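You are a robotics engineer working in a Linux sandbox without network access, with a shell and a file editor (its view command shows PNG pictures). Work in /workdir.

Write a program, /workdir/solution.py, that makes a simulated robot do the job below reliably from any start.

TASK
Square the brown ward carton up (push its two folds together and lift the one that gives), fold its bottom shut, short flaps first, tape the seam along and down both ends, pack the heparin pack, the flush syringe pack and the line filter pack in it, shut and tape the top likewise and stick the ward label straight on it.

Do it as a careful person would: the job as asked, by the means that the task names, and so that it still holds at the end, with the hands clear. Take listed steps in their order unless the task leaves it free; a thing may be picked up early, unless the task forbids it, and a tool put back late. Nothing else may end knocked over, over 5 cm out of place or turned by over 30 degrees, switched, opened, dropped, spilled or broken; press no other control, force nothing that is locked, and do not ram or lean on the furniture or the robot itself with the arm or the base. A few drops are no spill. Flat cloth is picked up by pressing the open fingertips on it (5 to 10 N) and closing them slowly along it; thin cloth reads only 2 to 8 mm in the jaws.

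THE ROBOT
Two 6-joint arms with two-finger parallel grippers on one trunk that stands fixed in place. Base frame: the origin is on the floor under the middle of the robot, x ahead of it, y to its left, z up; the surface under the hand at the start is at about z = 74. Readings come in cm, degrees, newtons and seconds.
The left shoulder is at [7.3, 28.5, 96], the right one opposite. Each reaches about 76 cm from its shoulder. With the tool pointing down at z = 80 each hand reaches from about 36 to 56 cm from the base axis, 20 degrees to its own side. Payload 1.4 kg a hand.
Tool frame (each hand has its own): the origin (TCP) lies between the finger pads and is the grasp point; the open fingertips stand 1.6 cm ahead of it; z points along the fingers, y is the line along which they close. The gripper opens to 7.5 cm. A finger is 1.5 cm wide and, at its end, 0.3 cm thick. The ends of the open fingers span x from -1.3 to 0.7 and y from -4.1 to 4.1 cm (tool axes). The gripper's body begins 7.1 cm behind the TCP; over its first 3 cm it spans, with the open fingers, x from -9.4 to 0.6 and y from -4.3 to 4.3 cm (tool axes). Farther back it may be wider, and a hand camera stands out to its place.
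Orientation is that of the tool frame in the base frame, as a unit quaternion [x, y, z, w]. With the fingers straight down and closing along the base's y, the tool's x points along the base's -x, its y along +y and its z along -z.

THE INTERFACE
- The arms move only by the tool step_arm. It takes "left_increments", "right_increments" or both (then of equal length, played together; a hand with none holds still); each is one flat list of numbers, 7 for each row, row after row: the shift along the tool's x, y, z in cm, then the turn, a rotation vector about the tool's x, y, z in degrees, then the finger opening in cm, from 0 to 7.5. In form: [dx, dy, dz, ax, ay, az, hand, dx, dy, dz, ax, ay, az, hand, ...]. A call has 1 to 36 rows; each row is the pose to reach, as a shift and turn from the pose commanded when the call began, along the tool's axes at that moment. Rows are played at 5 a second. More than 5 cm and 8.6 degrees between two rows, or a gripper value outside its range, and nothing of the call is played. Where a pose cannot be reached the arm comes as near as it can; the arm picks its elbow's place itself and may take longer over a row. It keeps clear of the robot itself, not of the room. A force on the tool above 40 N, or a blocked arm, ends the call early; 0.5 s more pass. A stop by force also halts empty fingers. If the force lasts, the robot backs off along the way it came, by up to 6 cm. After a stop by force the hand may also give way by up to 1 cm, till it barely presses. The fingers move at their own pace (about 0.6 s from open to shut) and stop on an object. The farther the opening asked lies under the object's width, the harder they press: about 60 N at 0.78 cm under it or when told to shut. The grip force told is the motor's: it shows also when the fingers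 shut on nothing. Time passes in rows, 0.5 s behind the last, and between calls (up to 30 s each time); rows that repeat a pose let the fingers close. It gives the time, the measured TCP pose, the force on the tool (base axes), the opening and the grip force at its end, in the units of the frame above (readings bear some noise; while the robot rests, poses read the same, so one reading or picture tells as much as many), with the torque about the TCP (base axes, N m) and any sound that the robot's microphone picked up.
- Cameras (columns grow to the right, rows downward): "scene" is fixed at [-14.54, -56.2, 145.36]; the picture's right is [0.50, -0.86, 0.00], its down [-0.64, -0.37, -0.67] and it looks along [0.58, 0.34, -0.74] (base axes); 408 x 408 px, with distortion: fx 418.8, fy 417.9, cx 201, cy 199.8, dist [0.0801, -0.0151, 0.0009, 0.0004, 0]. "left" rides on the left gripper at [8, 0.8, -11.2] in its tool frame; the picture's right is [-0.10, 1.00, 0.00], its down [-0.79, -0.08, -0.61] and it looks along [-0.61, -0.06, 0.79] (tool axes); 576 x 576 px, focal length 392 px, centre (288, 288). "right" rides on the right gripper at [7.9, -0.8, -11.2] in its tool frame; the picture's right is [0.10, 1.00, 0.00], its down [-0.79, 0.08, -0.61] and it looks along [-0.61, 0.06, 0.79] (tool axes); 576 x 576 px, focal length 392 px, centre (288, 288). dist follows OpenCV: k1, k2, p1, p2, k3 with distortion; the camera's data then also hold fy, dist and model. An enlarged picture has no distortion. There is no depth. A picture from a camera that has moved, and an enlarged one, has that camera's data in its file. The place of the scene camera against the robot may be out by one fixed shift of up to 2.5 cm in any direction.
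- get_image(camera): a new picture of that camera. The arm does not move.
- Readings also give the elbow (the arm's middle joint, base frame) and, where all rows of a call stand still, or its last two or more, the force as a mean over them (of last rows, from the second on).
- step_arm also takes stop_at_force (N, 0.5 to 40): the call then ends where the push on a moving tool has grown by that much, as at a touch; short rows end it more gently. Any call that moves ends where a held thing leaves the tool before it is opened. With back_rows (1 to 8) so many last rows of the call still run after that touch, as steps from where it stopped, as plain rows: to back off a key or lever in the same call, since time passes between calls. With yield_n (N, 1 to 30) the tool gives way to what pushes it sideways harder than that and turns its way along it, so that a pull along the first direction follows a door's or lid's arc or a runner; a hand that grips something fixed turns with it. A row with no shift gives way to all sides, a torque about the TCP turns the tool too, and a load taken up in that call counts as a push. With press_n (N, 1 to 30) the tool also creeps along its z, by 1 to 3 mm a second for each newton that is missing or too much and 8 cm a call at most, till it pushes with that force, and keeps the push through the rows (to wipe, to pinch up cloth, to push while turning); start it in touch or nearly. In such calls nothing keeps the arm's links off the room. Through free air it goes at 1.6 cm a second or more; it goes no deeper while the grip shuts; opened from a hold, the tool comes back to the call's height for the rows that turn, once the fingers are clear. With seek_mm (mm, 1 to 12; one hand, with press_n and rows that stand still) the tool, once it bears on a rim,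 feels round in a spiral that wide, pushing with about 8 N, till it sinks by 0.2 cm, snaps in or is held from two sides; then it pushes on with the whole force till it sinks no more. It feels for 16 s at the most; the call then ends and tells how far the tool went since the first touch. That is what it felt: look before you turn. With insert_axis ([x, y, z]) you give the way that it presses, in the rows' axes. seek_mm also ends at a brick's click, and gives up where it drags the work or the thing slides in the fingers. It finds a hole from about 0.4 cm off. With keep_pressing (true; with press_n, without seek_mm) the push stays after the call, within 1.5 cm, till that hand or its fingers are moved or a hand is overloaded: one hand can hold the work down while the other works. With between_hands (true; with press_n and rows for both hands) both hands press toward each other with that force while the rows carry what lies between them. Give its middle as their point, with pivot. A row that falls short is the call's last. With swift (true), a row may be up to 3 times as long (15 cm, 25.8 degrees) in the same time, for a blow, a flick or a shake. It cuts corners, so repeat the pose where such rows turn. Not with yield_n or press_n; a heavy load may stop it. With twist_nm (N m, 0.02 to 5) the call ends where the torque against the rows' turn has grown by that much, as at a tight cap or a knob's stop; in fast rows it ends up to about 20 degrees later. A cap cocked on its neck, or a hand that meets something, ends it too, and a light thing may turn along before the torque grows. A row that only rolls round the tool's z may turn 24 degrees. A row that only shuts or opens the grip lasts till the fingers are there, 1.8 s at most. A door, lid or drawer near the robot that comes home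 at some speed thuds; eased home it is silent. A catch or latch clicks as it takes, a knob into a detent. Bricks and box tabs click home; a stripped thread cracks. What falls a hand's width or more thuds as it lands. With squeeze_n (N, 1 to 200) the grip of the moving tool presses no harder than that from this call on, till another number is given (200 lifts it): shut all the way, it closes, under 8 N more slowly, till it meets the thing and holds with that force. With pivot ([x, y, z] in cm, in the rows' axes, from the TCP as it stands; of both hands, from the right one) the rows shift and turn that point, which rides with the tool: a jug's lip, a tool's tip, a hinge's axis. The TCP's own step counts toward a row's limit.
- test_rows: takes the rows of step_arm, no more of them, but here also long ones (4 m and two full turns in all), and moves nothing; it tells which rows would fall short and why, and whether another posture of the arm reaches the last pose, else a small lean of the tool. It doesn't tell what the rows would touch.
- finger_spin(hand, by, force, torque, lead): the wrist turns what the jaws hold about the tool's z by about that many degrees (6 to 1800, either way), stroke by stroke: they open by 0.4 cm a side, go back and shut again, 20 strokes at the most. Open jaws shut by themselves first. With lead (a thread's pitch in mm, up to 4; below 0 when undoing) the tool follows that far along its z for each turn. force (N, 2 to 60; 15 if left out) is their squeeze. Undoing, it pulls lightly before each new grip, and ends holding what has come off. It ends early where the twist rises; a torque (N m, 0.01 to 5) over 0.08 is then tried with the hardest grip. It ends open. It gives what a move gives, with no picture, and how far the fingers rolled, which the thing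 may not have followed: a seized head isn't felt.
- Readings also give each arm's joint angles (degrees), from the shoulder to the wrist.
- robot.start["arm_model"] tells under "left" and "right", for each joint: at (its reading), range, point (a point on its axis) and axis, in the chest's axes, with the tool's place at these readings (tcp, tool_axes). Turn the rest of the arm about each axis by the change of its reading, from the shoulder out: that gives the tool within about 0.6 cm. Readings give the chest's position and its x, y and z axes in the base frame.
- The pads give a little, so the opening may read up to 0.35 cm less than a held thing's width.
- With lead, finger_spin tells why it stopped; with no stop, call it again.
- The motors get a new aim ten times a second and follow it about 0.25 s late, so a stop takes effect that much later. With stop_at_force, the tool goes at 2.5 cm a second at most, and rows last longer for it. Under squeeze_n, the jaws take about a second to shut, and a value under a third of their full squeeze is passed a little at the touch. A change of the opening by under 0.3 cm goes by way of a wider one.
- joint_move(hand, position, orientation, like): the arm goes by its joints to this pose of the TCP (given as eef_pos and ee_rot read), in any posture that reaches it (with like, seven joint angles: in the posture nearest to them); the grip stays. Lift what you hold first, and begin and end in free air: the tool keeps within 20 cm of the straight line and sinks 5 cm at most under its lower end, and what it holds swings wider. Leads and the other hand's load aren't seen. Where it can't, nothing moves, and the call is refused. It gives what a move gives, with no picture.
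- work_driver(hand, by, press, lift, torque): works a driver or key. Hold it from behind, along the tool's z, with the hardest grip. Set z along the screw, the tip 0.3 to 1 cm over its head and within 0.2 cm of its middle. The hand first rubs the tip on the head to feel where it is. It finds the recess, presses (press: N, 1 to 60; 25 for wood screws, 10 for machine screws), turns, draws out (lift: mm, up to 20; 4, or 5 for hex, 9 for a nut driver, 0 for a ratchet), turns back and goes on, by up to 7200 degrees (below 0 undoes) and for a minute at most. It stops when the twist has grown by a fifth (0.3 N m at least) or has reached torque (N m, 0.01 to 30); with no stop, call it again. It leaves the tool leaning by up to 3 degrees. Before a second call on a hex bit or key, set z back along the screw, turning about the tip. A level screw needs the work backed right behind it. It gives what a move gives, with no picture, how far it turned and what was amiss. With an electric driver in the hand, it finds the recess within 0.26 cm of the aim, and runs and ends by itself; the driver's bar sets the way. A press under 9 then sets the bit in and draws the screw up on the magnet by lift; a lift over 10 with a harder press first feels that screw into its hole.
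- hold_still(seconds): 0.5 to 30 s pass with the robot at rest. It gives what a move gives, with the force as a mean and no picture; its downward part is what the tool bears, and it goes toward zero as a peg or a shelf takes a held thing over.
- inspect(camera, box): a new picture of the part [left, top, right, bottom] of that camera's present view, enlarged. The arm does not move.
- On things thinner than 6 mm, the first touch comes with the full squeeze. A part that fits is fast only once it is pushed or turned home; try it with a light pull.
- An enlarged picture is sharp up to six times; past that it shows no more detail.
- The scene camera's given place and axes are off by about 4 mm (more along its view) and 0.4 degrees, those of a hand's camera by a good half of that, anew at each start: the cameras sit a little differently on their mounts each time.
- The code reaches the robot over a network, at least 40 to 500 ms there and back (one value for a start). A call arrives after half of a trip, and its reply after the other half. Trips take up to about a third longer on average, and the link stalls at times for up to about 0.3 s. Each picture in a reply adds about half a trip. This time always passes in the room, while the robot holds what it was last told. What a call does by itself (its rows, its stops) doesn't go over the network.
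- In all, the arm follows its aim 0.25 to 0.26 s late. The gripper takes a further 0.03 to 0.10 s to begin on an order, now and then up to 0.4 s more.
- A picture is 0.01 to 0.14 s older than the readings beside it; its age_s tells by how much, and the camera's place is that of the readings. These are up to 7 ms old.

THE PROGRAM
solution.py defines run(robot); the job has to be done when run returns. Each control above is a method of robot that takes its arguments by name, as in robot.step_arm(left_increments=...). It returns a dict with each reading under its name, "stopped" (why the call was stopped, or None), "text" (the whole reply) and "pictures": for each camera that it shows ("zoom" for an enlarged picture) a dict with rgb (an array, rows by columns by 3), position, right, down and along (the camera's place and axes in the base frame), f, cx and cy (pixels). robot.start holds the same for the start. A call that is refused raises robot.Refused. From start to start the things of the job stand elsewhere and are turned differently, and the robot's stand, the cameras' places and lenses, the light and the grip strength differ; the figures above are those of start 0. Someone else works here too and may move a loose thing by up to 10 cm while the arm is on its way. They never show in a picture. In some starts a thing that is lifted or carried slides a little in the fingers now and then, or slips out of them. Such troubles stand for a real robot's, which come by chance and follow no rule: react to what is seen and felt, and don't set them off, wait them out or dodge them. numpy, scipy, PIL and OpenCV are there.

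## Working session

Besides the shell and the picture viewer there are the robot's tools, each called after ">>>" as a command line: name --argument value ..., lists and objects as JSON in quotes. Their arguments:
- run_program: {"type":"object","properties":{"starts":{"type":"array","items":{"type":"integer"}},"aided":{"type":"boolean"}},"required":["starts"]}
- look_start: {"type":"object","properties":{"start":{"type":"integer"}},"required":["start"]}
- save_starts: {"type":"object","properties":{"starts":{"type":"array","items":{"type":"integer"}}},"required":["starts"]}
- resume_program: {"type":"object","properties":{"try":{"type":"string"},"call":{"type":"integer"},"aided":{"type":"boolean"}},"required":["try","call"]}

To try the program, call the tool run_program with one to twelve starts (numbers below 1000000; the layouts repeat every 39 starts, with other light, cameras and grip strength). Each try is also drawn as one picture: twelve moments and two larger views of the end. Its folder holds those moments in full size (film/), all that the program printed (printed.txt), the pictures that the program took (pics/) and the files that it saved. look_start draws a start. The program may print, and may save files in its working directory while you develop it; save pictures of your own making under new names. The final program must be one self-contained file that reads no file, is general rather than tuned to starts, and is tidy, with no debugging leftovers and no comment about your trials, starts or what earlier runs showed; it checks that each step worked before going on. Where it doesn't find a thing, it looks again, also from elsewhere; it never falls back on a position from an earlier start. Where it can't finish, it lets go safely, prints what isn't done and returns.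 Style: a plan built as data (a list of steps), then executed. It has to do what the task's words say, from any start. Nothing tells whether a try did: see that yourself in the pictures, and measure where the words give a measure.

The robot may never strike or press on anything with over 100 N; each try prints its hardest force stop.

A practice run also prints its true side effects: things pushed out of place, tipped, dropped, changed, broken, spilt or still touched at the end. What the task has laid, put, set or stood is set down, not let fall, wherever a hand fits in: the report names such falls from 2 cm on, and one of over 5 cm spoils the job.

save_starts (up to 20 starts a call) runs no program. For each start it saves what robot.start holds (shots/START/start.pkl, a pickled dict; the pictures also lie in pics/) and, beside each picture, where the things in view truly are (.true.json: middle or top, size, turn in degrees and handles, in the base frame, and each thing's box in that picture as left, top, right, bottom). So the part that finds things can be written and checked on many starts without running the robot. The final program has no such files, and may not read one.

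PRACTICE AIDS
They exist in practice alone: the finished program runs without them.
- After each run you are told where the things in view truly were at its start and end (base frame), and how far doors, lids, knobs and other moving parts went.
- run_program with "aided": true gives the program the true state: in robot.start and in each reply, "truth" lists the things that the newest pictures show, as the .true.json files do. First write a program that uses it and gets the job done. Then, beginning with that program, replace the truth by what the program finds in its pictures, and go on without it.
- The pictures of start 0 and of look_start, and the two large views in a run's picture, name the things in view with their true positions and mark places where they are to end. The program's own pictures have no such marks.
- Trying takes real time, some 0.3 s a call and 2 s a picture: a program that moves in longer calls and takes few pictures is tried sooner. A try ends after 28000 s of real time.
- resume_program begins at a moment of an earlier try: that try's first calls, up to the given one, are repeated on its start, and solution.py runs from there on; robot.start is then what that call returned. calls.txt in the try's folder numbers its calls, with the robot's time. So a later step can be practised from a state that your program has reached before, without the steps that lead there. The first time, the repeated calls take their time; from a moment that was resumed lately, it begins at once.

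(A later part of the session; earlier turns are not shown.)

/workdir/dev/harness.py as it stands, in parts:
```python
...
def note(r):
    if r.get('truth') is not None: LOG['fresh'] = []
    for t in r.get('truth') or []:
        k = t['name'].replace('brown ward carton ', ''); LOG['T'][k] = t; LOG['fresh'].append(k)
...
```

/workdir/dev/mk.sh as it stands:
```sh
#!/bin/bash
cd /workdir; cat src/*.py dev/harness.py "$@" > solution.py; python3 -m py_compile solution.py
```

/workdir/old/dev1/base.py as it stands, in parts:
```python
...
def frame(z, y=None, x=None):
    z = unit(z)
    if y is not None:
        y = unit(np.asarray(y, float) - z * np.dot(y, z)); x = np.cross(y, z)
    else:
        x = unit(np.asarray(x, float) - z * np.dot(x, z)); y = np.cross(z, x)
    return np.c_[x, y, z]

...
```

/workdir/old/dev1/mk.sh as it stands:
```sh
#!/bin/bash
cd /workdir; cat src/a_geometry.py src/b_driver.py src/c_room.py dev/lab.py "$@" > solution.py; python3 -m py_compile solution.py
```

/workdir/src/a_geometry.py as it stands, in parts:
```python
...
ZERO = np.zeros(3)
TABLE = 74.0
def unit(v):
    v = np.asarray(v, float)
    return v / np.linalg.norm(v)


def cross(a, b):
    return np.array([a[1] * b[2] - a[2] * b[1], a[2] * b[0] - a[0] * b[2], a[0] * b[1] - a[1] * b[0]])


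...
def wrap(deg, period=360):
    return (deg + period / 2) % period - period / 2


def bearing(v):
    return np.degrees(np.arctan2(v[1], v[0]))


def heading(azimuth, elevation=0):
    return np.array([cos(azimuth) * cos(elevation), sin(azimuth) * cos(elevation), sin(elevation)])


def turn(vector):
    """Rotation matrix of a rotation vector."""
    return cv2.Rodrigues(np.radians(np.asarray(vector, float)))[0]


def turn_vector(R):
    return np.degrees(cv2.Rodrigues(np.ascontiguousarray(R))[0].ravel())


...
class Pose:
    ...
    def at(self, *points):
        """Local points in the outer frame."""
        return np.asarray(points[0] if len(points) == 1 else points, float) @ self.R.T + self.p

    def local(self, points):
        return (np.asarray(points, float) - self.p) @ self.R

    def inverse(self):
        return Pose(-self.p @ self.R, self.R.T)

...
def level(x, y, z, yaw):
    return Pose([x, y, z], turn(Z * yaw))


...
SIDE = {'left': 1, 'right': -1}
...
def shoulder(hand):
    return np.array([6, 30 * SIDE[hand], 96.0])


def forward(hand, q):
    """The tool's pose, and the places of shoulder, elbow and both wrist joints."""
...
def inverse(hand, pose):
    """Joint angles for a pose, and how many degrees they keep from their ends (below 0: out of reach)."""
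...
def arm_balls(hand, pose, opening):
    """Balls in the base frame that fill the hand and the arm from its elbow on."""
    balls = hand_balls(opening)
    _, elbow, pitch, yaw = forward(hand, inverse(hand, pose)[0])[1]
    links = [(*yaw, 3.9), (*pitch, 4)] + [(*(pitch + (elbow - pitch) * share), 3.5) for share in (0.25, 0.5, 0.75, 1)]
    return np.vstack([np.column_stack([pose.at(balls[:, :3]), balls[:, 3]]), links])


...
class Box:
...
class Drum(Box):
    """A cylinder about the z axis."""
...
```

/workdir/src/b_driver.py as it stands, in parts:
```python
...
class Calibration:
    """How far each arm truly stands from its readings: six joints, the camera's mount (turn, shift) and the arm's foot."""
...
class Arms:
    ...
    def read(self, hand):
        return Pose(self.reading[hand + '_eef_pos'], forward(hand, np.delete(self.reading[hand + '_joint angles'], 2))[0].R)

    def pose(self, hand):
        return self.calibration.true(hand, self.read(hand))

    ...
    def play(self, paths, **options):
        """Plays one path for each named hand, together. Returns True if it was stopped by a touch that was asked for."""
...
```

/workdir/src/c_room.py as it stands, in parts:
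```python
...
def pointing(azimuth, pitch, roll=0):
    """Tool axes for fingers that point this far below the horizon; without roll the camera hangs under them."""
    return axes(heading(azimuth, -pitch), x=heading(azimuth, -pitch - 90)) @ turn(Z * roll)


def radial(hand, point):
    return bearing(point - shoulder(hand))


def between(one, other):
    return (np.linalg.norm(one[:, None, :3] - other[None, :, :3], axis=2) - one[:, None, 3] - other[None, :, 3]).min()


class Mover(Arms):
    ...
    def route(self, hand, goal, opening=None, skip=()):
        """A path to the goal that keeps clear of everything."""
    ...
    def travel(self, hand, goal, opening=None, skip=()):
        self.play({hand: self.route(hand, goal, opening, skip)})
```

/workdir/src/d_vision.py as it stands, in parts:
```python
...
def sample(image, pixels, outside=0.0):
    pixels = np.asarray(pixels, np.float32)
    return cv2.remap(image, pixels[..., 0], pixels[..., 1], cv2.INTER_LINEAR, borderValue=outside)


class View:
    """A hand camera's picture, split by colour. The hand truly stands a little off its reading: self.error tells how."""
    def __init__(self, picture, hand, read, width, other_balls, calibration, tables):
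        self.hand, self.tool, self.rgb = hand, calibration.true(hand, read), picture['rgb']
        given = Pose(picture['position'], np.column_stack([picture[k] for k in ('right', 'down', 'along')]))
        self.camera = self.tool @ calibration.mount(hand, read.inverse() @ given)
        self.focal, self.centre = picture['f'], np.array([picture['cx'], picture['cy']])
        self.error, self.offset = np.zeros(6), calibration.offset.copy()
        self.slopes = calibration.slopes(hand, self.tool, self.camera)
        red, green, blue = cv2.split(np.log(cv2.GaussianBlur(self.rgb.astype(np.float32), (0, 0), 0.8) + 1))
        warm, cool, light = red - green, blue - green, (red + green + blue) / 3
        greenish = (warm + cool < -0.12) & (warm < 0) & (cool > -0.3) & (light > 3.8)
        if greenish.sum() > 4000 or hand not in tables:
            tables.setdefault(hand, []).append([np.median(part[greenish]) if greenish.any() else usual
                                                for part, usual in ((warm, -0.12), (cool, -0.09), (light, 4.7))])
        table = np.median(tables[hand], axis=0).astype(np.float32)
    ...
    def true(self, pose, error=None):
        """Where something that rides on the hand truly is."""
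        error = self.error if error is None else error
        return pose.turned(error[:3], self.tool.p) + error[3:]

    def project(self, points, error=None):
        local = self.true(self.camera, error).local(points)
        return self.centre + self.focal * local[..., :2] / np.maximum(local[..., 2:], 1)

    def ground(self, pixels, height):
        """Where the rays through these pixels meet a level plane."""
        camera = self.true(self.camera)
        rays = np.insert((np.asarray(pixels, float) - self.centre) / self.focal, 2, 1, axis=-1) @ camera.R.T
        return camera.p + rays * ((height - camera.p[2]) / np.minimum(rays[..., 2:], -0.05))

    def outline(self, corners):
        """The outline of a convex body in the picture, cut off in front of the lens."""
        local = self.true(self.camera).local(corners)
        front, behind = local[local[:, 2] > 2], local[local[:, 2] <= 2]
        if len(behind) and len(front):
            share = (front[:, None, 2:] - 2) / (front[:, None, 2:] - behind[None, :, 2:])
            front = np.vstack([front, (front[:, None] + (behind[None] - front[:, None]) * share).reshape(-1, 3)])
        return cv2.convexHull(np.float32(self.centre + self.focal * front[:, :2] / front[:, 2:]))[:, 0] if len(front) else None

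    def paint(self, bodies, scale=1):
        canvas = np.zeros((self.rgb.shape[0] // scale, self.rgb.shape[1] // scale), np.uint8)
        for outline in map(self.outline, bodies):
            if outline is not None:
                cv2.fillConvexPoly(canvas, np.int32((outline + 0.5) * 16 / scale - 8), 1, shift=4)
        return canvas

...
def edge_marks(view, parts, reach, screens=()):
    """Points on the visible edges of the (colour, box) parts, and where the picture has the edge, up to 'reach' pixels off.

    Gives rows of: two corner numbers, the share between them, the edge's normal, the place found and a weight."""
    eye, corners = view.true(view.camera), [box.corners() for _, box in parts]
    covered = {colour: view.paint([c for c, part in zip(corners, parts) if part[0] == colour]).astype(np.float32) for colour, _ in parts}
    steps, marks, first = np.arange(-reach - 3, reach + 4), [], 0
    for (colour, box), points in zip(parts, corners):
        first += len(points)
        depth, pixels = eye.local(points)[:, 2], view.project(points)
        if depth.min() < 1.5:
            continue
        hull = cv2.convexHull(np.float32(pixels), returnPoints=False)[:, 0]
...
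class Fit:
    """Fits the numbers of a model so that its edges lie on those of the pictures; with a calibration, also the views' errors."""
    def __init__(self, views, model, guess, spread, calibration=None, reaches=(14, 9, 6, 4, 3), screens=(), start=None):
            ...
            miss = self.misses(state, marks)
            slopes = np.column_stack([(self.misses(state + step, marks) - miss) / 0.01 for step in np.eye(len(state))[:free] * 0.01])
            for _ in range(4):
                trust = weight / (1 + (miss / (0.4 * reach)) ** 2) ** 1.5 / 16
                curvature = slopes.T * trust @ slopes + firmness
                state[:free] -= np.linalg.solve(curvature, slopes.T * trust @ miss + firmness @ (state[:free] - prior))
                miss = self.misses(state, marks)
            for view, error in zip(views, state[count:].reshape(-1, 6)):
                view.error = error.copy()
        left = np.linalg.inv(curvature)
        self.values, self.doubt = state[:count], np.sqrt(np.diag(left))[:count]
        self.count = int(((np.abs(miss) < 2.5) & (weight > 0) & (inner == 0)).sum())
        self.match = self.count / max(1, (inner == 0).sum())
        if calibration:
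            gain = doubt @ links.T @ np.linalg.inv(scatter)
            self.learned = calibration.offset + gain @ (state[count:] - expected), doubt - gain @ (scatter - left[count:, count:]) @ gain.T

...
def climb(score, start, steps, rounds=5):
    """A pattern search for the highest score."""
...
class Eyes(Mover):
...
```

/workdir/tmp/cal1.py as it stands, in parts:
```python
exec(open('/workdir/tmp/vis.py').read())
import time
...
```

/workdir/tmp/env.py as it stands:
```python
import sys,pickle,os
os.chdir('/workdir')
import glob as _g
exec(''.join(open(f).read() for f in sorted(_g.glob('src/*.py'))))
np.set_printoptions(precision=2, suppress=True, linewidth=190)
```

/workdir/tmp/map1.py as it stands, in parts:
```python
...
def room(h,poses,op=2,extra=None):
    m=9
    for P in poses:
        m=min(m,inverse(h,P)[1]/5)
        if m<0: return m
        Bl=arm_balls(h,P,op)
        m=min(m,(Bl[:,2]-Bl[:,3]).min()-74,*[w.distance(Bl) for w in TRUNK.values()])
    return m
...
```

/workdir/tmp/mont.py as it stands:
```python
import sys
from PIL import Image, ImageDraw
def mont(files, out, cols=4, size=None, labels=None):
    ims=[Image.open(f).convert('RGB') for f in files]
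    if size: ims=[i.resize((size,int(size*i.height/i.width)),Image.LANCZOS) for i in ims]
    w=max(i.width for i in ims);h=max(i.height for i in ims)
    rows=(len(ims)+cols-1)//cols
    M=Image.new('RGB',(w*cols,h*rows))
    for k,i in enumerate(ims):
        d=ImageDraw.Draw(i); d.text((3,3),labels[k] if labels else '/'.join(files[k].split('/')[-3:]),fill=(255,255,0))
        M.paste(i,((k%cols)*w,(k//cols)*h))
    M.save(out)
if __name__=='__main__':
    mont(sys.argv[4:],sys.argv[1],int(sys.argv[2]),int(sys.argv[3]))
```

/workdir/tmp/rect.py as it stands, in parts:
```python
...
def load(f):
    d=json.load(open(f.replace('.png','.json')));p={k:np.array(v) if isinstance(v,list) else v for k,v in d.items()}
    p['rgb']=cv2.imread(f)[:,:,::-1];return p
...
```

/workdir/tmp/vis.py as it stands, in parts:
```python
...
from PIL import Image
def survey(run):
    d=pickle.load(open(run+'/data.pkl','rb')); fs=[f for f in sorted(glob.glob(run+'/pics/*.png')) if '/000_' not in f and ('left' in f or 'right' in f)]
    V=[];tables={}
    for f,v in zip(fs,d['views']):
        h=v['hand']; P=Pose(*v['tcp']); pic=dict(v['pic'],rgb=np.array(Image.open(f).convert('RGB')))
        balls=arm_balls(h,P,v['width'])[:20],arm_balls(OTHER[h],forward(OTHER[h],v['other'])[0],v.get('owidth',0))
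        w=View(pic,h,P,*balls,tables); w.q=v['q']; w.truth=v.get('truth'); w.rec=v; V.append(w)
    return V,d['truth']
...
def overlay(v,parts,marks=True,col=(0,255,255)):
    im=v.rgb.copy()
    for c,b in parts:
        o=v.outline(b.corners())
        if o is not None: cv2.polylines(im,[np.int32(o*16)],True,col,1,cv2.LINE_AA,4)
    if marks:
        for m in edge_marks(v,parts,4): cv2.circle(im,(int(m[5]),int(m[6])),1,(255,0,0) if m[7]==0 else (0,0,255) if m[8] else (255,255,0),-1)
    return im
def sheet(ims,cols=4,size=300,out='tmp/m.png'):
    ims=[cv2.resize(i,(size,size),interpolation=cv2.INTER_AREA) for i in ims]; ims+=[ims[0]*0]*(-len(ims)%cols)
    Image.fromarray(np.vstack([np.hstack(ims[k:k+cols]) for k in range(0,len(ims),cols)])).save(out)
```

```bash
cd /workdir && python3 - <<'E'
s=open('tmp/vis.py').read()
a=s.index('def survey(run)'); b=s.index('COL=')
s=s[:a]+'''def load(run,sel=lambda d:True,fresh=False):
    D=[d for d in pickle.load(open(run+'/views.pkl','rb')) if sel(d)]; V=[]; tables={}; cal=Calibration()
    for d in D:
        h=d['hand']; fs=glob.glob(f"{run}/pics/{d.get('file',d['n']):03d}_{h}.png")
        pic=dict(d['pic'],rgb=np.array(Image.open(fs[0]).convert('RGB')))
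        if not fresh: cal=Calibration(); cal.offset,cal.doubt=d['cal']; tables=d['tables']
        v=View(pic,h,Pose(*d['read']),d['width'],d['other'],cal,tables); v.rec=d; v.T=d['T']; v.cal=cal; V.append(v)
    return V
'''+s[b:]
open('tmp/vis.py','w').write(s)
E
ls runs/052_start0/pics | grep png | tr '\n' ' '; python3 - <<'E'
exec(open('/workdir/tmp/vis.py').read())
st=pickle.load(open('shots/17/start.pkl','rb'))
class R: start=st
b=Eyes(R); b.things={'low':Box(Pose([50,0,80]),(200,200,12))}
def post(h,a,r,z,p,ro=0): return Pose(shoulder(h)*[1,1,0]+heading(a)*r+Z*z,pointing(a,p,ro))
O=arm_balls('right',b.command['right'],7.5); print(st['left_joint angles'],st['right_joint angles'])
for P,o in b.route('left',post('left',-32,34,106,70),0)[:7]:
    B=arm_balls('left',P,7.5); d=np.linalg.norm(B[:,None,:3]-O[None,:,:3],axis=2)-B[:,None,3]-O[None,:,3]; i,j=np.unravel_index(d.argmin(),d.shape); print(P.p,d.min().round(1),i,j,len(B))
E
python3 tmp/mont.py tmp/m.png 4 300 $(ls runs/052_start36/pics/*.png | tail -8) $(ls runs/052_start13/pics/*.png | tail -8)
```

```text
000_left.png 000_right.png 000_scene.png 002_left.png 004_right.png 007_right.png 009_right.png 011_right.png 014_right.png 016_left.png 018_left.png [6.5, 1.0, 0.0, 109.2, 69.8, 89.7, 6.3] [46.1, 21.1, 0.0, 85.0, 73.8, 89.7, 45.8]
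[31.09 24.37 97.45] 15.8 19 18 39
[32.78 21.6  99.47] 13.4 13 18 39
[ 33.99  18.55 101.58] 11.2 13 18 39
[ 34.68  15.32 103.76] 8.8 19 33 39
[ 34.83  11.98 106.  ] 5.5 19 33 39
```

View /workdir/tmp/m.png

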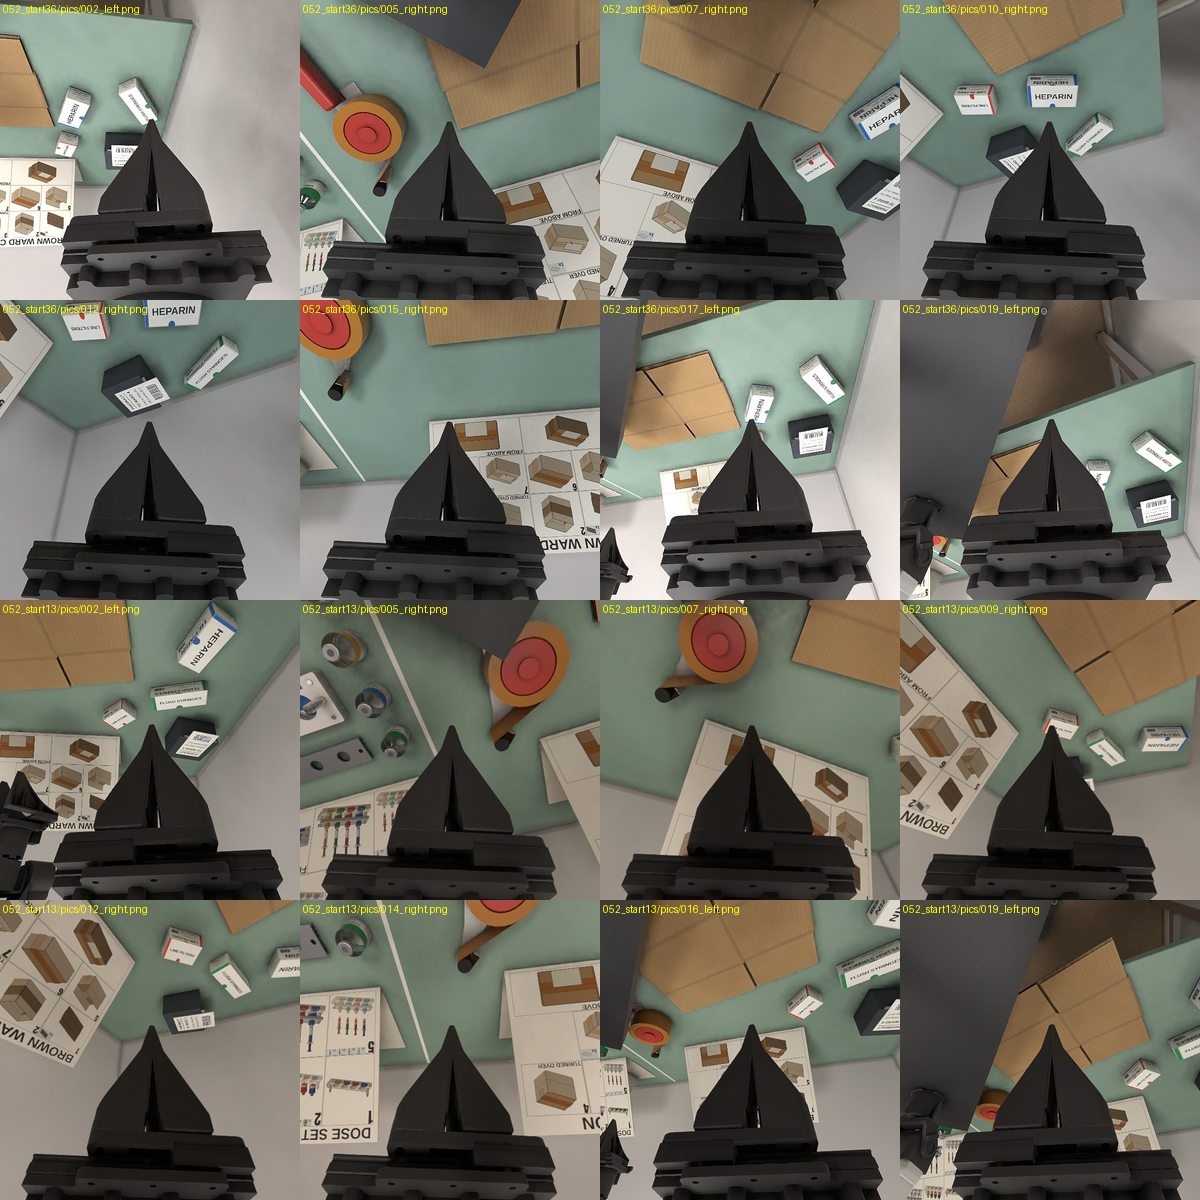

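```bash
cd /workdir && cat > dev/v4.py <<'E'
def run(robot):
    note(robot.start); b=Eyes(robot); rng=np.random.default_rng(0); D=[]
    b.things={'low':Box(Pose([50,0,80]),(200,200,12))}
    b.travel('right',Pose([30,-48,100],pointing(-37,70)),0); b.travel('left',Pose([32,8,100],pointing(-40,55)),0)
    for n in range(420):
        if n==260: b.play({h:[(b.command[h],7.5)]*4 for h in SIDE})
        while True:
            p=np.array([rng.uniform(32,48),rng.uniform(-28,-5),rng.uniform(86,100)])
            A=Pose(p,pointing(radial('right',p)+rng.uniform(-40,40),rng.uniform(30,90),rng.uniform(-100,100)))
            g=A.at(-3,0,-rng.uniform(-3,16))+rng.normal(size=3)*2.5
            G=Pose(g,pointing(radial('left',g)+rng.uniform(-30,30),rng.uniform(15,75),rng.uniform(-100,100)))
            d=unit(heading(radial('left',g))+rng.normal(size=3)*.3)
            Ls=[G-d*k for k in np.arange(24,-1,-1.)]
            if inverse('right',A)[1]>8 and min(inverse('left',P)[1] for P in Ls[::6])>8 and between(arm_balls('left',Ls[0],7.5),arm_balls('right',A,7.5))>9 and b.room('left',Ls[::6],skip=('low','arm'))[0]>1: break
        seq={'left':[Ls[0]]*2+Ls,'right':[b.command['right']]+[A]*26}
        rows={h+'_increments':[round(float(x),4) for P in seq[h] for x in (*b.sent[h].local(P.p),*turn_vector(b.sent[h].R.T@P.R),b.opening[h])] for h in SIDE}
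        try: t=robot.test_rows(**rows)['text']
        except robot.Refused as e: t='REFUSED '+str(e)
        D.append(((A.p,A.R),[(P.p,P.R) for P in seq['left']],b.opening['left'],t))
    pickle.dump(D,open('probe.pkl','wb'))
E
dev/mk.sh dev/v4.py
```

```text
(no output)
```

>>> run_program --starts '[22]'

```text
start 22: the program ran to its end; ended at 131 s after 423 calls; force stops 0; side effects: none; picture: runs/053_start22/film.png
truly, at the start (base frame, cm): brown ward carton middle [51.3, -27.7, 74.2], turned -133.0 degrees; heparin pack middle [60.4, -4.8, 76.1], turned -135.0 degrees; brown ward carton inside top [47.9, -24.5, 81.8], turned -133.0 degrees; flush syringe pack middle [67.6, -9.9, 75.8], turned -116.0 degrees; line filter pack middle [73.7, -28.7, 76.0], turned 63.0 degrees; ward label middle [79.2, -13.8, 81.5], turned -128.0 degrees; brown ward carton back bottom flap middle [34.4, -32.4, 75.1], turned to 0.0 degrees (shut 90.0, open 0.0); brown ward carton back wall middle [41.1, -38.7, 75.1], turned to 178.0 degrees (shut 90.0, open 0.0); brown ward carton front bottom flap middle [44.6, -21.5, 74.2], turned to 0.0 degrees (shut 90.0, open 0.0); brown ward carton left bottom flap middle [47.3, -19.2, 74.8], turned to 0.0 degrees (shut 90.0, open 0.0); red tape gun middle [26.2, -54.9, 76.9], turned -41.0 degrees; brown ward carton back top flap middle [47.7, -44.9, 75.1], turned to 0.0 degrees (shut 90.0, open 0.0); brown ward carton left wall middle [53.7, -25.2, 74.8], turned to 2.0 degrees (shut 90.0, open 0.0); brown ward carton front top flap middle [58.0, -34.0, 74.2], turned to 0.0 degrees (shut 90.0, open 0.0); brown ward carton left top flap middle [60.1, -31.1, 74.8], turned to 0.0 degrees (shut 90.0, open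 0.0)
truly, at the end (base frame, cm): brown ward carton middle [51.3, -27.7, 74.2], turned -133.0 degrees; heparin pack middle [60.4, -4.8, 76.1], turned -135.0 degrees; flush syringe pack middle [67.6, -9.9, 75.8], turned -116.0 degrees; line filter pack middle [73.7, -28.7, 76.0], turned 63.0 degrees; ward label middle [79.2, -13.8, 81.5], turned -128.0 degrees; red tape gun middle [26.2, -54.9, 76.9], turned -41.0 degrees; brown ward carton right wall middle [38.7, -41.2, 74.4], turned to 2.0 degrees (shut 90.0, open 0.0); brown ward carton back wall middle [41.1, -38.7, 75.1], turned to 178.0 degrees (shut 90.0, open 0.0); brown ward carton back bottom flap middle [34.4, -32.4, 75.1], turned to 0.0 degrees (shut 90.0, open 0.0); brown ward carton right top flap middle [45.1, -47.2, 74.4], turned to -0.0 degrees (shut 90.0, open 0.0); brown ward carton back top flap middle [47.7, -44.9, 75.1], turned to 0.0 degrees (shut 90.0, open 0.0); yellow band vial middle [8.8, -69.6, 77.5], turned -105.0 degrees; red band vial middle [3.3, -64.1, 77.5], turned -145.0 degrees; blue band vial middle [14.4, -75.2, 77.5], turned -165.0 degrees; brown ward carton front bottom flap middle [44.6, -21.5, 74.2], turned to 0.0 degrees (shut 90.0, open 0.0); brown ward carton left bottom flap middle [47.3, -19.2, 74.8], turned to 0.0 degrees (shut 90.0, open 0.0)
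truly, parts that move: brown ward carton back bottom flap turns from 90 (shut) to 0 (open) degrees: 0 at the start, 0 to 0 on the way, 0 at the end; brown ward carton back wall turns from 90 (shut) to 0 (open) degrees: 178 at the start, 178 to 178 on the way, 178 at the end; brown ward carton front bottom flap turns from 90 (shut) to 0 (open) degrees: 0 at the start, 0 to 0 on the way, 0 at the end; brown ward carton left bottom flap turns from 90 (shut) to 0 (open) degrees: 0 at the start, 0 to 0 on the way, 0 at the end; brown ward carton back top flap turns from 90 (shut) to 0 (open) degrees: 0 at the start, 0 to 0 on the way, 0 at the end; brown ward carton left wall turns from 90 (shut) to 0 (open) degrees: 2 at the start, 2 to 2 on the way, 2 at the end; brown ward carton front top flap turns from 90 (shut) to 0 (open) degrees: 0 at the start, 0 to 0 on the way, 0 at the end; brown ward carton left top flap turns from 90 (shut) to 0 (open) degrees: 0 at the start, 0 to 0 on the way, 0 at the end
```

```bash
cd /workdir && cat > tmp/probe.py <<'E'
exec(open('/workdir/tmp/env.py').read())
import re
D=pickle.load(open('runs/053_start22/probe.pkl','rb'))
if len(sys.argv)<2:
    for d in D[:3]: print(d[3][:500],'\n--')
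S=[]
for A,Ls,op,t in D:
    m=re.search(r'row (\d+): the arm would meet the other arm',t)
    if not m: m=re.search(r'rows? (\d+)[^\n]*other arm',t)
    if m and int(m.group(1))>3: k=int(m.group(1))-1; S.append((Pose(*A),Pose(*Ls[k-1]),Pose(*Ls[k]),op))
print(len(S),sum('other arm' in d[3] for d in D))
g=np.array([between(arm_balls('left',L1,op),arm_balls('right',A,op)) for A,L0,L1,op in S]); print(np.percentile(g,[0,10,25,50,75,90,100]))
E
python3 tmp/probe.py
```

```text
left hand would fall short: row 23, 24, 25, 26, 27 (row 23: the arm would meet the other arm; short by 1.2 cm and 0.0 degrees; another posture of the arm reaches the last pose) 
--
left hand would fall short: row 25, 26, 27 (row 25: the arm would meet the other arm; short by 1.0 cm and 0.0 degrees; another posture of the arm reaches the last pose) 
--
left hand would fall short: row 23, 24, 25, 26, 27 (row 23: the arm would meet the other arm; short by 1.2 cm and 0.0 degrees; another posture of the arm reaches the last pose) 
--
280 280
[-4.53 -1.89 -1.39 -0.73  0.24  1.12  3.46]
```

```bash
cd /workdir && cat >> tmp/probe.py <<'E'
for k in np.argsort(-g)[:14]:
    A,L0,L1,op=S[k]; B=arm_balls('left',L1,op); O=arm_balls('right',A,op); d=np.linalg.norm(B[:,None,:3]-O[None,:,:3],axis=2)-B[:,None,3]-O[None,:,3]; i,j=np.unravel_index(d.argmin(),d.shape)
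    print(g[k].round(1),op,i,j,'left ball in right tool',A.local(B[i,:3]),'right ball in left tool',L1.local(O[j,:3]))
st=pickle.load(open('shots/17/start.pkl','rb')); A=forward('right',np.delete(st['right_joint angles'],2)); print(A[0].p,A[1])
L=Pose([34.8,13.2,105.2],pointing(-28,72)); print(forward('left',inverse('left',L)[0])[1], st['right_elbow'],st['left_eef_pos'],st['right_eef_pos'])
E
python3 tmp/probe.py x; cat runs/052_start17/printed.txt | head -2
```

```text
280 280
[-4.53 -1.89 -1.39 -0.73  0.24  1.12  3.46]
3.5 7.5 22 34 left ball in right tool [  1.56   6.59 -20.88] right ball in left tool [-14.38   8.46 -11.44]
2.3 0 28 28 left ball in right tool [-2.06  7.98 -9.94] right ball in left tool [-0.23  7.45 -5.8 ]
2.2 0 20 33 left ball in right tool [ -3.97   7.38 -18.81] right ball in left tool [-10.21  -6.48  -2.24]
2.1 7.5 0 33 left ball in right tool [ -9.38  -3.32 -18.39] right ball in left tool [-1.58  0.92  6.72]
2.1 0 4 22 left ball in right tool [-9.65  6.49 -9.05] right ball in left tool [-2.32  3.77  1.9 ]
2.0 0 1 33 left ball in right tool [ -7.61  -4.81 -14.63] right ball in left tool [ 3.19 -3.54  5.11]
2.0 0 13 28 left ball in right tool [ 0.45  7.15 -8.26] right ball in left tool [-4.26 -5.23 -2.83]
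1.9 7.5 17 34 left ball in right tool [ -9.49  -0.61 -25.24] right ball in left tool [-11.54  -7.74  -1.17]
1.8 7.5 8 33 left ball in right tool [-10.62   0.02 -17.87] right ball in left tool [-6.66  1.37  2.44]
1.8 7.5 0 25 left ball in right tool [ -3.91   6.   -10.21] right ball in left tool [0.91 6.88 3.04]
1.8 0 16 34 left ball in right tool [ -8.84   3.2  -22.35] right ball in left tool [-13.86   3.87  -3.84]
1.7 7.5 8 33 left ball in right tool [ -1.76   5.65 -16.48] right ball in left tool [-6.28  6.94  2.83]
1.7 0 10 22 left ball in right tool [-9.43  6.23 -9.31] right ball in left tool [-8.25  2.31 -1.78]
1.7 7.5 16 34 left ball in right tool [ -4.65   6.22 -24.47] right ball in left tool [-10.61   7.4   -0.82]
[27.02 -3.48 95.58] [array([  7.39, -28.56,  96.  ]), array([ 13.98, -21.71, 120.63]), array([ 31.45,  -3.55, 119.6 ]), array([ 31.46,  -3.54, 112.2 ])]
[array([ 7.73, 28.99, 96.  ]), array([ 11.15,  26.99, 122.1 ]), array([ 31.99,  14.8 , 129.42]), array([ 33.96,  13.65, 122.38])] [14.04, -21.47, 120.6] [28.95, 26.8, 95.53] [27.02, -3.46, 95.6]
  ! 1 ['left hand out of reach, approached as far as the arm can: row 5 (row 5: the arm would meet the other arm; short by 1.5 cm and 3.0 degrees)']
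Traceback (most recent call last):
```

```bash
cd /workdir && cat > src/e_things.py <<'E'


# ---------------------------------------------------------------- the things of the job, as (colour, box) parts about a foot on the table

PACKS = {'heparin pack': ('blue', (10, 5.2, 4.2)), 'flush syringe pack': ('green', (13, 4.6, 3.6)), 'line filter pack': ('red', (7.5, 5, 4))}
HUB = np.array([3.8, 0.8, 5.4])
SHAPES = {
    'flat carton': [('card', Box(Pose([0, 0, 0.2]), (36.7, 25.3, 0.3))),
                    ('card', Box(Pose([-7.45, 0, 1.1]), (21.8, 25.3, 0.3))),
                    ('card', Box(Pose([10.95, 0, 0.85], turn(Y * 2)), (14.8, 25.3, 0.3)))],
    'tape gun': [('red', Box(Pose([-9.5, -1.75, 2.9]), (11.6, 2.2, 3.0))),
                 ('tape', Box(level(11.0, -1.5, 2.9, -58), (6.6, 0.1, 4.8))),
                 ('tape', Drum(Pose(HUB - Z * 2.5), (10.5, 10.5, 4.8))),
                 ('red', Drum(Pose(HUB), (7, 7, 0.1)))],
    'ward label': [('dark', Box(Pose([0, 2.6, 3.7]), (11.6, 11.2, 7.4))),
                   ('white', Box(Pose([0, 0, 7.5]), (7.6, 11.4, 0.05)))],
    **{name: [('pack', Box(Pose(Z * size[2] / 2), size))] for name, (_, size) in PACKS.items()}}
MARKS = {'flat carton': ('card', 0.8), 'tape gun': ('red', HUB[2]), 'ward label': ('dark', 5),
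         **{name: (colour, size[2] - 0.7) for name, (colour, size) in PACKS.items()}}


def parts_of(name, place):
    """The parts of a thing that lies at (x, y, yaw)."""
    foot = level(place[0], place[1], TABLE, place[2])
    return [(colour, type(box)(foot @ box.pose, box.size)) for colour, box in SHAPES[name]]


class Cover:
    """Scores how well parts cover the pixels of their colours."""

    def __init__(self, views, colours, scale=4):
        self.views, self.colours, self.scale = views, list(colours), scale
        self.evidence = [[view.evidence(colour, scale) for colour in self.colours] for view in views]

    def sums(self, parts):
        """The evidence under the parts, and how many pixels that can be seen they cover."""
        total = area = 0
        corners = [box.corners() for _, box in parts]
        for view, evidence in zip(self.views, self.evidence):
            canvas = view.paint(corners, self.scale, [1 + self.colours.index(colour) for colour, _ in parts])
            left, top, width, height = cv2.boundingRect(canvas)
            window = np.s_[top:top + height, left:left + width]
            for k, layer in enumerate(evidence):
                under = layer[window][canvas[window] == k + 1]
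                total, area = total + under.sum(), area + np.abs(under).sum()
        return total, area


def blobs(views, colour, height):
    """The middles and areas (cm2) of the patches of a colour, taken to lie at this height over the table."""
    found = []
    for view in views:
        mask = cv2.morphologyEx(np.uint8(view.colour[colour] * view.open > 0.5), cv2.MORPH_OPEN, np.ones((2, 2)))
        _, _, stats, middles = cv2.connectedComponentsWithStats(mask)
        for pixels, middle in zip(stats[1:, 4], middles[1:]):
            if pixels > 12:
                here, right, down = view.ground([middle, middle + [1, 0], middle + [0, 1]], TABLE + height)
                found.append((here, pixels * abs(cross(right - here, down - here)[2])))
    return sorted(found, key=lambda blob: -blob[1])


def search(views, name, allowed, guess=None):
    """The place (x, y, yaw) at which a thing explains the pictures best, and the share of its pixels that agree."""
    colour, height = MARKS[name]
    least = {'card': 60, 'dark': 15}.get(colour, 12 if name == 'tape gun' else 0.4)
    seeds = []
    for spot, area in blobs(views, colour, height):
        if area > least and allowed(spot) and all(np.linalg.norm(spot - seed) > 3 for seed in seeds):
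            seeds.append(spot)
    anchor = HUB[:2] if name == 'tape gun' else np.zeros(2)
    cover = Cover(views, {colour for colour, _ in SHAPES[name]}, 2 if name in PACKS else 4)

    def placed(values):
        return np.r_[values[:2] - turn(Z * values[2])[:2, :2] @ anchor, values[2]]

    def score(values):
        return cover.sums(parts_of(name, placed(values)))[0]

    period = 360 if name in ('tape gun', 'ward label') else 180
    starts = [(*seed[:2], yaw) for seed in seeds[:5] for yaw in range(0, period, 30)]
    tries = sorted((climb(score, start, (2.5, 2.5, 15), 1) for start in starts), key=lambda pair: -pair[0])[:6]
    starts = [values for _, values in tries] + ([] if guess is None else [np.r_[level(*guess[:2], 0, guess[2]).at(*anchor, 0)[:2], guess[2]]])
    best = None
    for total, values in (climb(score, start, (1.2, 1.2, 8), 3) for start in starts):
        parts = parts_of(name, placed(values))
        share = 0.5 + 0.5 * total / max(1, cover.sums(parts)[1])
        if name in PACKS:
            bands = [(view.colour[colour] * view.paint([parts[0][1].corners()])).sum() for view in views]
            total *= min(1, sum(bands) / (0.04 * max(total, 1) * 4))
        if total > 30 and allowed(values) and (best is None or total * share ** 4 > best[0]):
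            best = total * share ** 4, placed(values), share
    return best and best[1:]


# ---------------------------------------------------------------- the table and what stands on it for good

CELL = 0.5
GRID = np.stack(np.meshgrid(np.arange(-30, 110, CELL), np.arange(-100, 70, CELL), [TABLE], indexing='ij'), axis=-1)[:, :, 0]


def floor_plan(views):
    """For each cell of the table's plane: whether any view shows bare table there, and whether any shows white."""
    bare, white = np.zeros((2, *GRID.shape[:2]), np.float32)
    for view in views:
        pixels = view.project(GRID)
        near = (view.true(view.camera).local(GRID)[..., 2] > 5) & (np.linalg.norm(GRID - view.camera.p, axis=2) < 80)
        for plan, colour in ((bare, 'table'), (white, 'white')):
            np.maximum(plan, sample(view.colour[colour] * view.open, pixels) * near, out=plan)
    bare = cv2.morphologyEx(np.uint8(bare > 0.6), cv2.MORPH_OPEN, np.ones((5, 5)))
    _, patches, stats, _ = cv2.connectedComponentsWithStats(bare)
    bare = (stats[patches, 4] * CELL ** 2 > 80) & (patches > 0)
    return bare, (white > 0.5) & ~bare


class Desk:
    """The table's frame (x away from the robot, y to the left) and its edges, with walls behind and to the left."""

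    def __init__(self, bare, white, toward):
        cells = GRID[bare]
        rim = GRID[bare & (cv2.dilate(np.uint8(white), np.ones((5, 5))) > 0)]

        def straight(yaw):
            return sum((rim @ axis > np.percentile(cells @ axis, 99.8) - 1.5).sum() for axis in (heading(yaw), heading(yaw + 90)))

        self.yaw = max(np.arange(toward - 60, toward + 60), key=straight)
        self.frame = level(0, 0, TABLE, self.yaw)
        (self.front, self.right, _), (self.back, self.left, _) = np.percentile(self.frame.local(cells), (0.1, 99.9), axis=0)
        self.boxes = {'left wall': Box(self.frame @ Pose([0, self.left + 11, 0]), (400, 20, 200)),
                      'back wall': Box(self.frame @ Pose([self.back + 11, 0, 0]), (20, 400, 200))}

    def holds(self, points, margin=0):
        local = np.atleast_2d(self.frame.local(points))
        return bool((local[:, :2] > [self.front + margin, -999]).all() and (local[:, :2] < [self.back - margin, self.left - margin]).all())

    def find_leaflets(self, bare, white):
        """Leaflets stand like tents: a straight white foot with bare table before it and beside it."""
        signed = np.float32(white) - bare
        spots = np.stack(np.meshgrid(*[np.arange(-26, 26.1, CELL)] * 2, [0], indexing='ij'), axis=-1)[:, :, 0]
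        depth = self.frame.local(GRID)[..., 0]
        scores = []
        for yaw in np.arange(-24, 25, 3) + self.yaw:
            x, y, _ = np.moveaxis(spots @ turn(Z * yaw), 2, 0)
            kernel = 1.0 * ((x > 0) & (x < 3) & (abs(y) < 21)) - ((x < 0) & (x > -3) & (abs(y) < 21)) - ((x > 0) & (x < 5) & (abs(abs(y) - 23) < 2))
            scores.append(cv2.filter2D(signed, -1, kernel / np.abs(kernel).sum()) * (depth < self.back - 8) * (depth > self.front + 20))
        scores = np.array(scores)
        for name in ('leaflet', 'other leaflet'):
            k, i, j = np.unravel_index(scores.argmax(), scores.shape)
            if scores[k, i, j] > 0.3:
                foot = level(*GRID[i, j], self.yaw - 24 + 3 * k)
                self.boxes[name] = Box(foot @ Pose(ZERO, turn(Y * 20)) @ Pose([8, 0, 9]), (16, 43, 39))
                scores[:, np.abs(foot.local(GRID)[..., 1]) < 38] = 0
E
python3 - <<'E'
s=open('/workdir/src/d_vision.py').read()
s=s.replace('''    def paint(self, bodies, scale=1):
        canvas = np.zeros((self.rgb.shape[0] // scale, self.rgb.shape[1] // scale), np.uint8)
        for outline in map(self.outline, bodies):
            if outline is not None:
                cv2.fillConvexPoly(canvas, np.int32((outline + 0.5) * 16 / scale - 8), 1, shift=4)
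''','''    def paint(self, bodies, scale=1, inks=None):
        canvas = np.zeros((self.rgb.shape[0] // scale, self.rgb.shape[1] // scale), np.uint8)
        for k, outline in enumerate(map(self.outline, bodies)):
            if outline is not None:
                cv2.fillConvexPoly(canvas, np.int32((outline + 0.5) * 16 / scale - 8), inks[k] if inks else 1, shift=4)
''')
s=s.replace('''    def project(self, points, error=None):
        local = self.true(self.camera, error).local(points)
''','''    def adjust(self, error):
        self.error = np.array(error)
        self.eye = self.true(self.camera)

    def project(self, points, error=None):
        local = (self.eye if error is None else self.true(self.camera, error)).local(points)
''')
s=s.replace("        camera = self.true(self.camera)\n        rays = np.insert((np.asarray(pixels, float) - self.centre) / self.focal, 2, 1, axis=-1) @ camera.R.T\n        return camera.p + rays * ((height - camera.p[2])","        rays = np.insert((np.asarray(pixels, float) - self.centre) / self.focal, 2, 1, axis=-1) @ self.eye.R.T\n        return self.eye.p + rays * ((height - self.eye.p[2])")
s=s.replace("local = self.true(self.camera).local(corners)","local = self.eye.local(corners)")
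s=s.replace("eye, corners = view.true(view.camera), [","eye, corners = view.eye, [")
s=s.replace("view.error = error.copy()","view.adjust(error)")
s=s.replace("self.error, self.offset = np.zeros(6), calibration.offset.copy()","self.eye, self.error, self.offset = self.camera, np.zeros(6), calibration.offset.copy()")
open('/workdir/src/d_vision.py','w').write(s)
s=open('/workdir/src/e_things.py').read()
s=s.replace("view.true(view.camera).local","view.eye.local")
open('/workdir/src/e_things.py','w').write(s)
s=open('/workdir/tmp/vis.py').read()
s=s.replace('''def load(run,sel=lambda d:True,fresh=False):
    D=[d for d in pickle.load(open(run+'/views.pkl','rb')) if sel(d)]; V=[]''','''def load(run,sel=lambda d:True,fresh=False):
    D=pickle.load(open(run+'/views.pkl','rb')); fs=[f for f in sorted(glob.glob(run+'/pics/*.png')) if '/000_' not in f and ('left' in f or 'right' in f)][-len(D):]
    for d,f in zip(D,fs): d['file']=f
    D=[d for d in D if sel(d)]; V=[]''').replace('''fs=glob.glob(f"{run}/pics/{d.get('file',d['n']):03d}_{h}.png")''',"fs=[d['file']]")
s+='''
def truthplace(T,name):
    if name=='flat carton':
        a=np.array(T['left wall']['centre']); k=np.array(T['back wall']['centre']); return np.array([*((a*15+k*22)/37)[:2],bearing(a-k)])
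    t=T[{'tape gun':'red tape gun'}.get(name,name)]; return np.array([*t['centre'][:2],t['yaw']])
def miss(T,name,p):
    try: d=np.array(p)-truthplace(T,name)
    except KeyError: return None
    d[2]=wrap(d[2],360 if name in('tape gun','ward label') else 180); return d.round(1)
'''
open('/workdir/tmp/vis.py','w').write(s)
E
cat > tmp/sv1.py <<'E'
exec(open('/workdir/tmp/vis.py').read())
import time
ims=[]
for run in sys.argv[1:]:
    V=load(run,fresh=True); T=V[-1].T; cal=V[0].cal; t=time.time()
    p,share=search(V,'flat carton',lambda s:True); print(run,'flat',miss(T,'flat carton',p),round(share,2),end=' ')
    p[2]=wrap(p[2]-60,180)+60
    f=Fit(V,lambda x:parts_of('flat carton',x),p,(5,5,10),cal,reaches=(40,28,18,10,6,4,3)); print(miss(T,'flat carton',f.values),round(f.match,2),f.count,round(time.time()-t,1))
    bare,white=floor_plan(V); D=Desk(bare,white,bearing(p)); D.find_leaflets(bare,white); print('  desk',D.yaw.round(),np.round([D.front,D.back,D.left,D.right]),{k:(b.pose.p[:2],b.pose.yaw.round()) for k,b in D.boxes.items() if 'leaf' in k},T['carton leaflet']['centre'],T['carton leaflet']['yaw']+90)
    for v in V: v.open*=1-v.paint([b.corners() for b in D.boxes.values()])*(v.colour['table']<.5)
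    P={'flat carton':f.values}
    for name in SHAPES:
        if name in P: continue
        t=time.time(); ok=lambda s:D.holds([s[0],s[1],74],1) and (name=='tape gun' or D.frame.local([s[0],s[1],0])[1]>D.frame.local([*P['tape gun'][:2],0])[1]+15)
        r=search(V,name,ok)
        if r: P[name]=r[0]; print('  ',name[:8],miss(T,name,r[0]),round(r[1],2),round(time.time()-t,1),end='')
        else: print('  ',name,'not found')
    model=lambda x:[q for n,p in zip(P,x.reshape(-1,3)) for q in parts_of(n,p)]; t=time.time()
    f=Fit(V,model,np.concatenate(list(P.values())),np.tile((3,3,10),len(P)),cal); print('\n   joint',round(f.match,2),round(time.time()-t,1),*[miss(T,n,p) for n,p in zip(P,f.values.reshape(-1,3))]); print('   ',f.learned[0][:6],f.learned[0][15:21])
    im=np.dstack([white*255,bare*160+white*255,white*255]).astype(np.uint8)
    for c,b in model(f.values)+[(0,b) for k,b in D.boxes.items()]:
        o=cv2.convexHull(np.float32((b.corners()[:,1::-1]-GRID[0,0,1::-1])/CELL)); cv2.polylines(im,[np.int32(o)],True,(255,0,0),1)
    ims+=[im[::-1,::-1][:,:].copy()]+[overlay(V[k],model(f.values)) for k in (1,4,6)]
sheet(ims[:16],4,300)
E
python3 tmp/sv1.py runs/052_start{0,13,36,7,27}
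```

```text
runs/052_start0 flat [-2.1  0.7 -1. ] 0.93 [ 1.1 -0.3  0.9] 0.95 483 2.8
  desk -45.0 [ 17.  90.  50. -67.] {'leaflet': (array([ 55.4 , -53.56]), np.float64(-42.0)), 'other leaflet': (array([   0.9 , -104.56]), np.float64(-42.0))} [53.3, -52.2, 87.3] -42.0
   tape gun [ 1.  -0.7  1. ] 0.83 1.4   ward label not found
   heparin  [0.7 0.4 3. ] 0.93 0.5   flush syringe pack not found
   line filter pack not found

   joint 0.64 0.9 [1.3 0.1 0.3] [0.9 0.  1.3] [-0.3  0.  -0.3]
    [-0.05  0.15  0.08 -0.13 -0.69  0.98] [-0.24 -0.08 -0.38 -1.87 -0.09  0.48]
runs/052_start13 flat [-0.6  1.4  0.2] 0.95 [ 1.2  0.1 -0.2] 0.96 522 3.5
  desk -44.0 [ 18.  91.  65. -69.] {'leaflet': (array([ 57.57, -44.92]), np.float64(-44.0)), 'other leaflet': (array([ 14.57, -89.92]), np.float64(-44.0))} [55.1, -43.4, 87.3] -44.0
   tape gun [ 1.1 -0.1  0. ] 0.83 1.1   ward label not found
   heparin pack not found
   flush syringe pack not found
   line filter pack not found

   joint 0.72 0.7 [ 0.6  0.1 -0.2] [ 0.6  0.4 -2.2]
    [ 0.01 -0.02 -0.02 -0.22 -0.81  0.05] [-0.17  0.82  0.57 -2.78  0.23  0.91]
runs/052_start36 flat [-1.1 -0.5  0. ] 0.95 [-0.2 -0.1  0.1] 0.95 544 1.9
  desk -45.0 [ 21.  94.  44. -68.] {'leaflet': (array([ 52.5 , -62.48]), np.float64(-45.0))} [52.0, -61.2, 87.3] -45.0
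   tape gun [-0.7  0.   1. ] 0.86 1.7   ward label not found
   heparin pack not found
   flush syringe pack not found
   line filter pack not found

   joint 0.61 0.8 [-0.5  0.7  0.5] [-0.4  0.7  1.8]
    [ 0.01  0.31  0.37  1.58  1.   -0.56] [-0.51  0.37  0.28 -0.01 -1.91  0.2 ]
runs/052_start7 flat [-1.4 -0.8 -3.3] 0.94 [0.1 0.2 0.8] 0.91 535 2.2
  desk -46.0 [ 25.  99.  45. -60.] {'leaflet': (array([ 48.3 , -66.89]), np.float64(-34.0)), 'other leaflet': (array([ 58.1 , -26.93]), np.float64(-31.0))} [47.6, -65.7, 87.3] -35.0
   tape gun [-0.2 -0.1  2. ] 0.88 1.4   ward label not found
   heparin pack not found
   flush syringe pack not found
   line filter pack not found

   joint 0.44 0.6 [0.5 0.2 1.9] [0.1 0.7 2.5]
    [ 0.5   0.1   0.16  0.77  1.09 -2.25] [-0.16  0.7   0.51 -1.06 -3.02 -0.51]
runs/052_start27 flat [ 0.5 -3.   0.5] 0.93 [-2.  -0.6 -0.5] 0.92 756 2.0
  desk -47.0 [ 29.  98.  54. -58.] {'leaflet': (array([ 60.79, -65.19]), np.float64(-47.0)), 'other leaflet': (array([  15.37, -105.56]), np.float64(-50.0))} [62.5, -63.4, 87.3] -47.0
   tape gun not found
   ward label not found
   heparin pack not foundTraceback (most recent call last):
  File "/workdir/tmp/sv1.py", line 15, in <module>
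    r=search(V,name,ok)
  File "<string>", line 741, in search
  File "/workdir/tmp/sv1.py", line 14, in <lambda>
    t=time.time(); ok=lambda s:D.holds([s[0],s[1],74],1) and (name=='tape gun' or D.frame.local([s[0],s[1],0])[1]>D.frame.local([*P['tape gun'][:2],0])[1]+15)
                                                                                                                                  ~^^^^^^^^^^^^
KeyError: 'tape gun'
```

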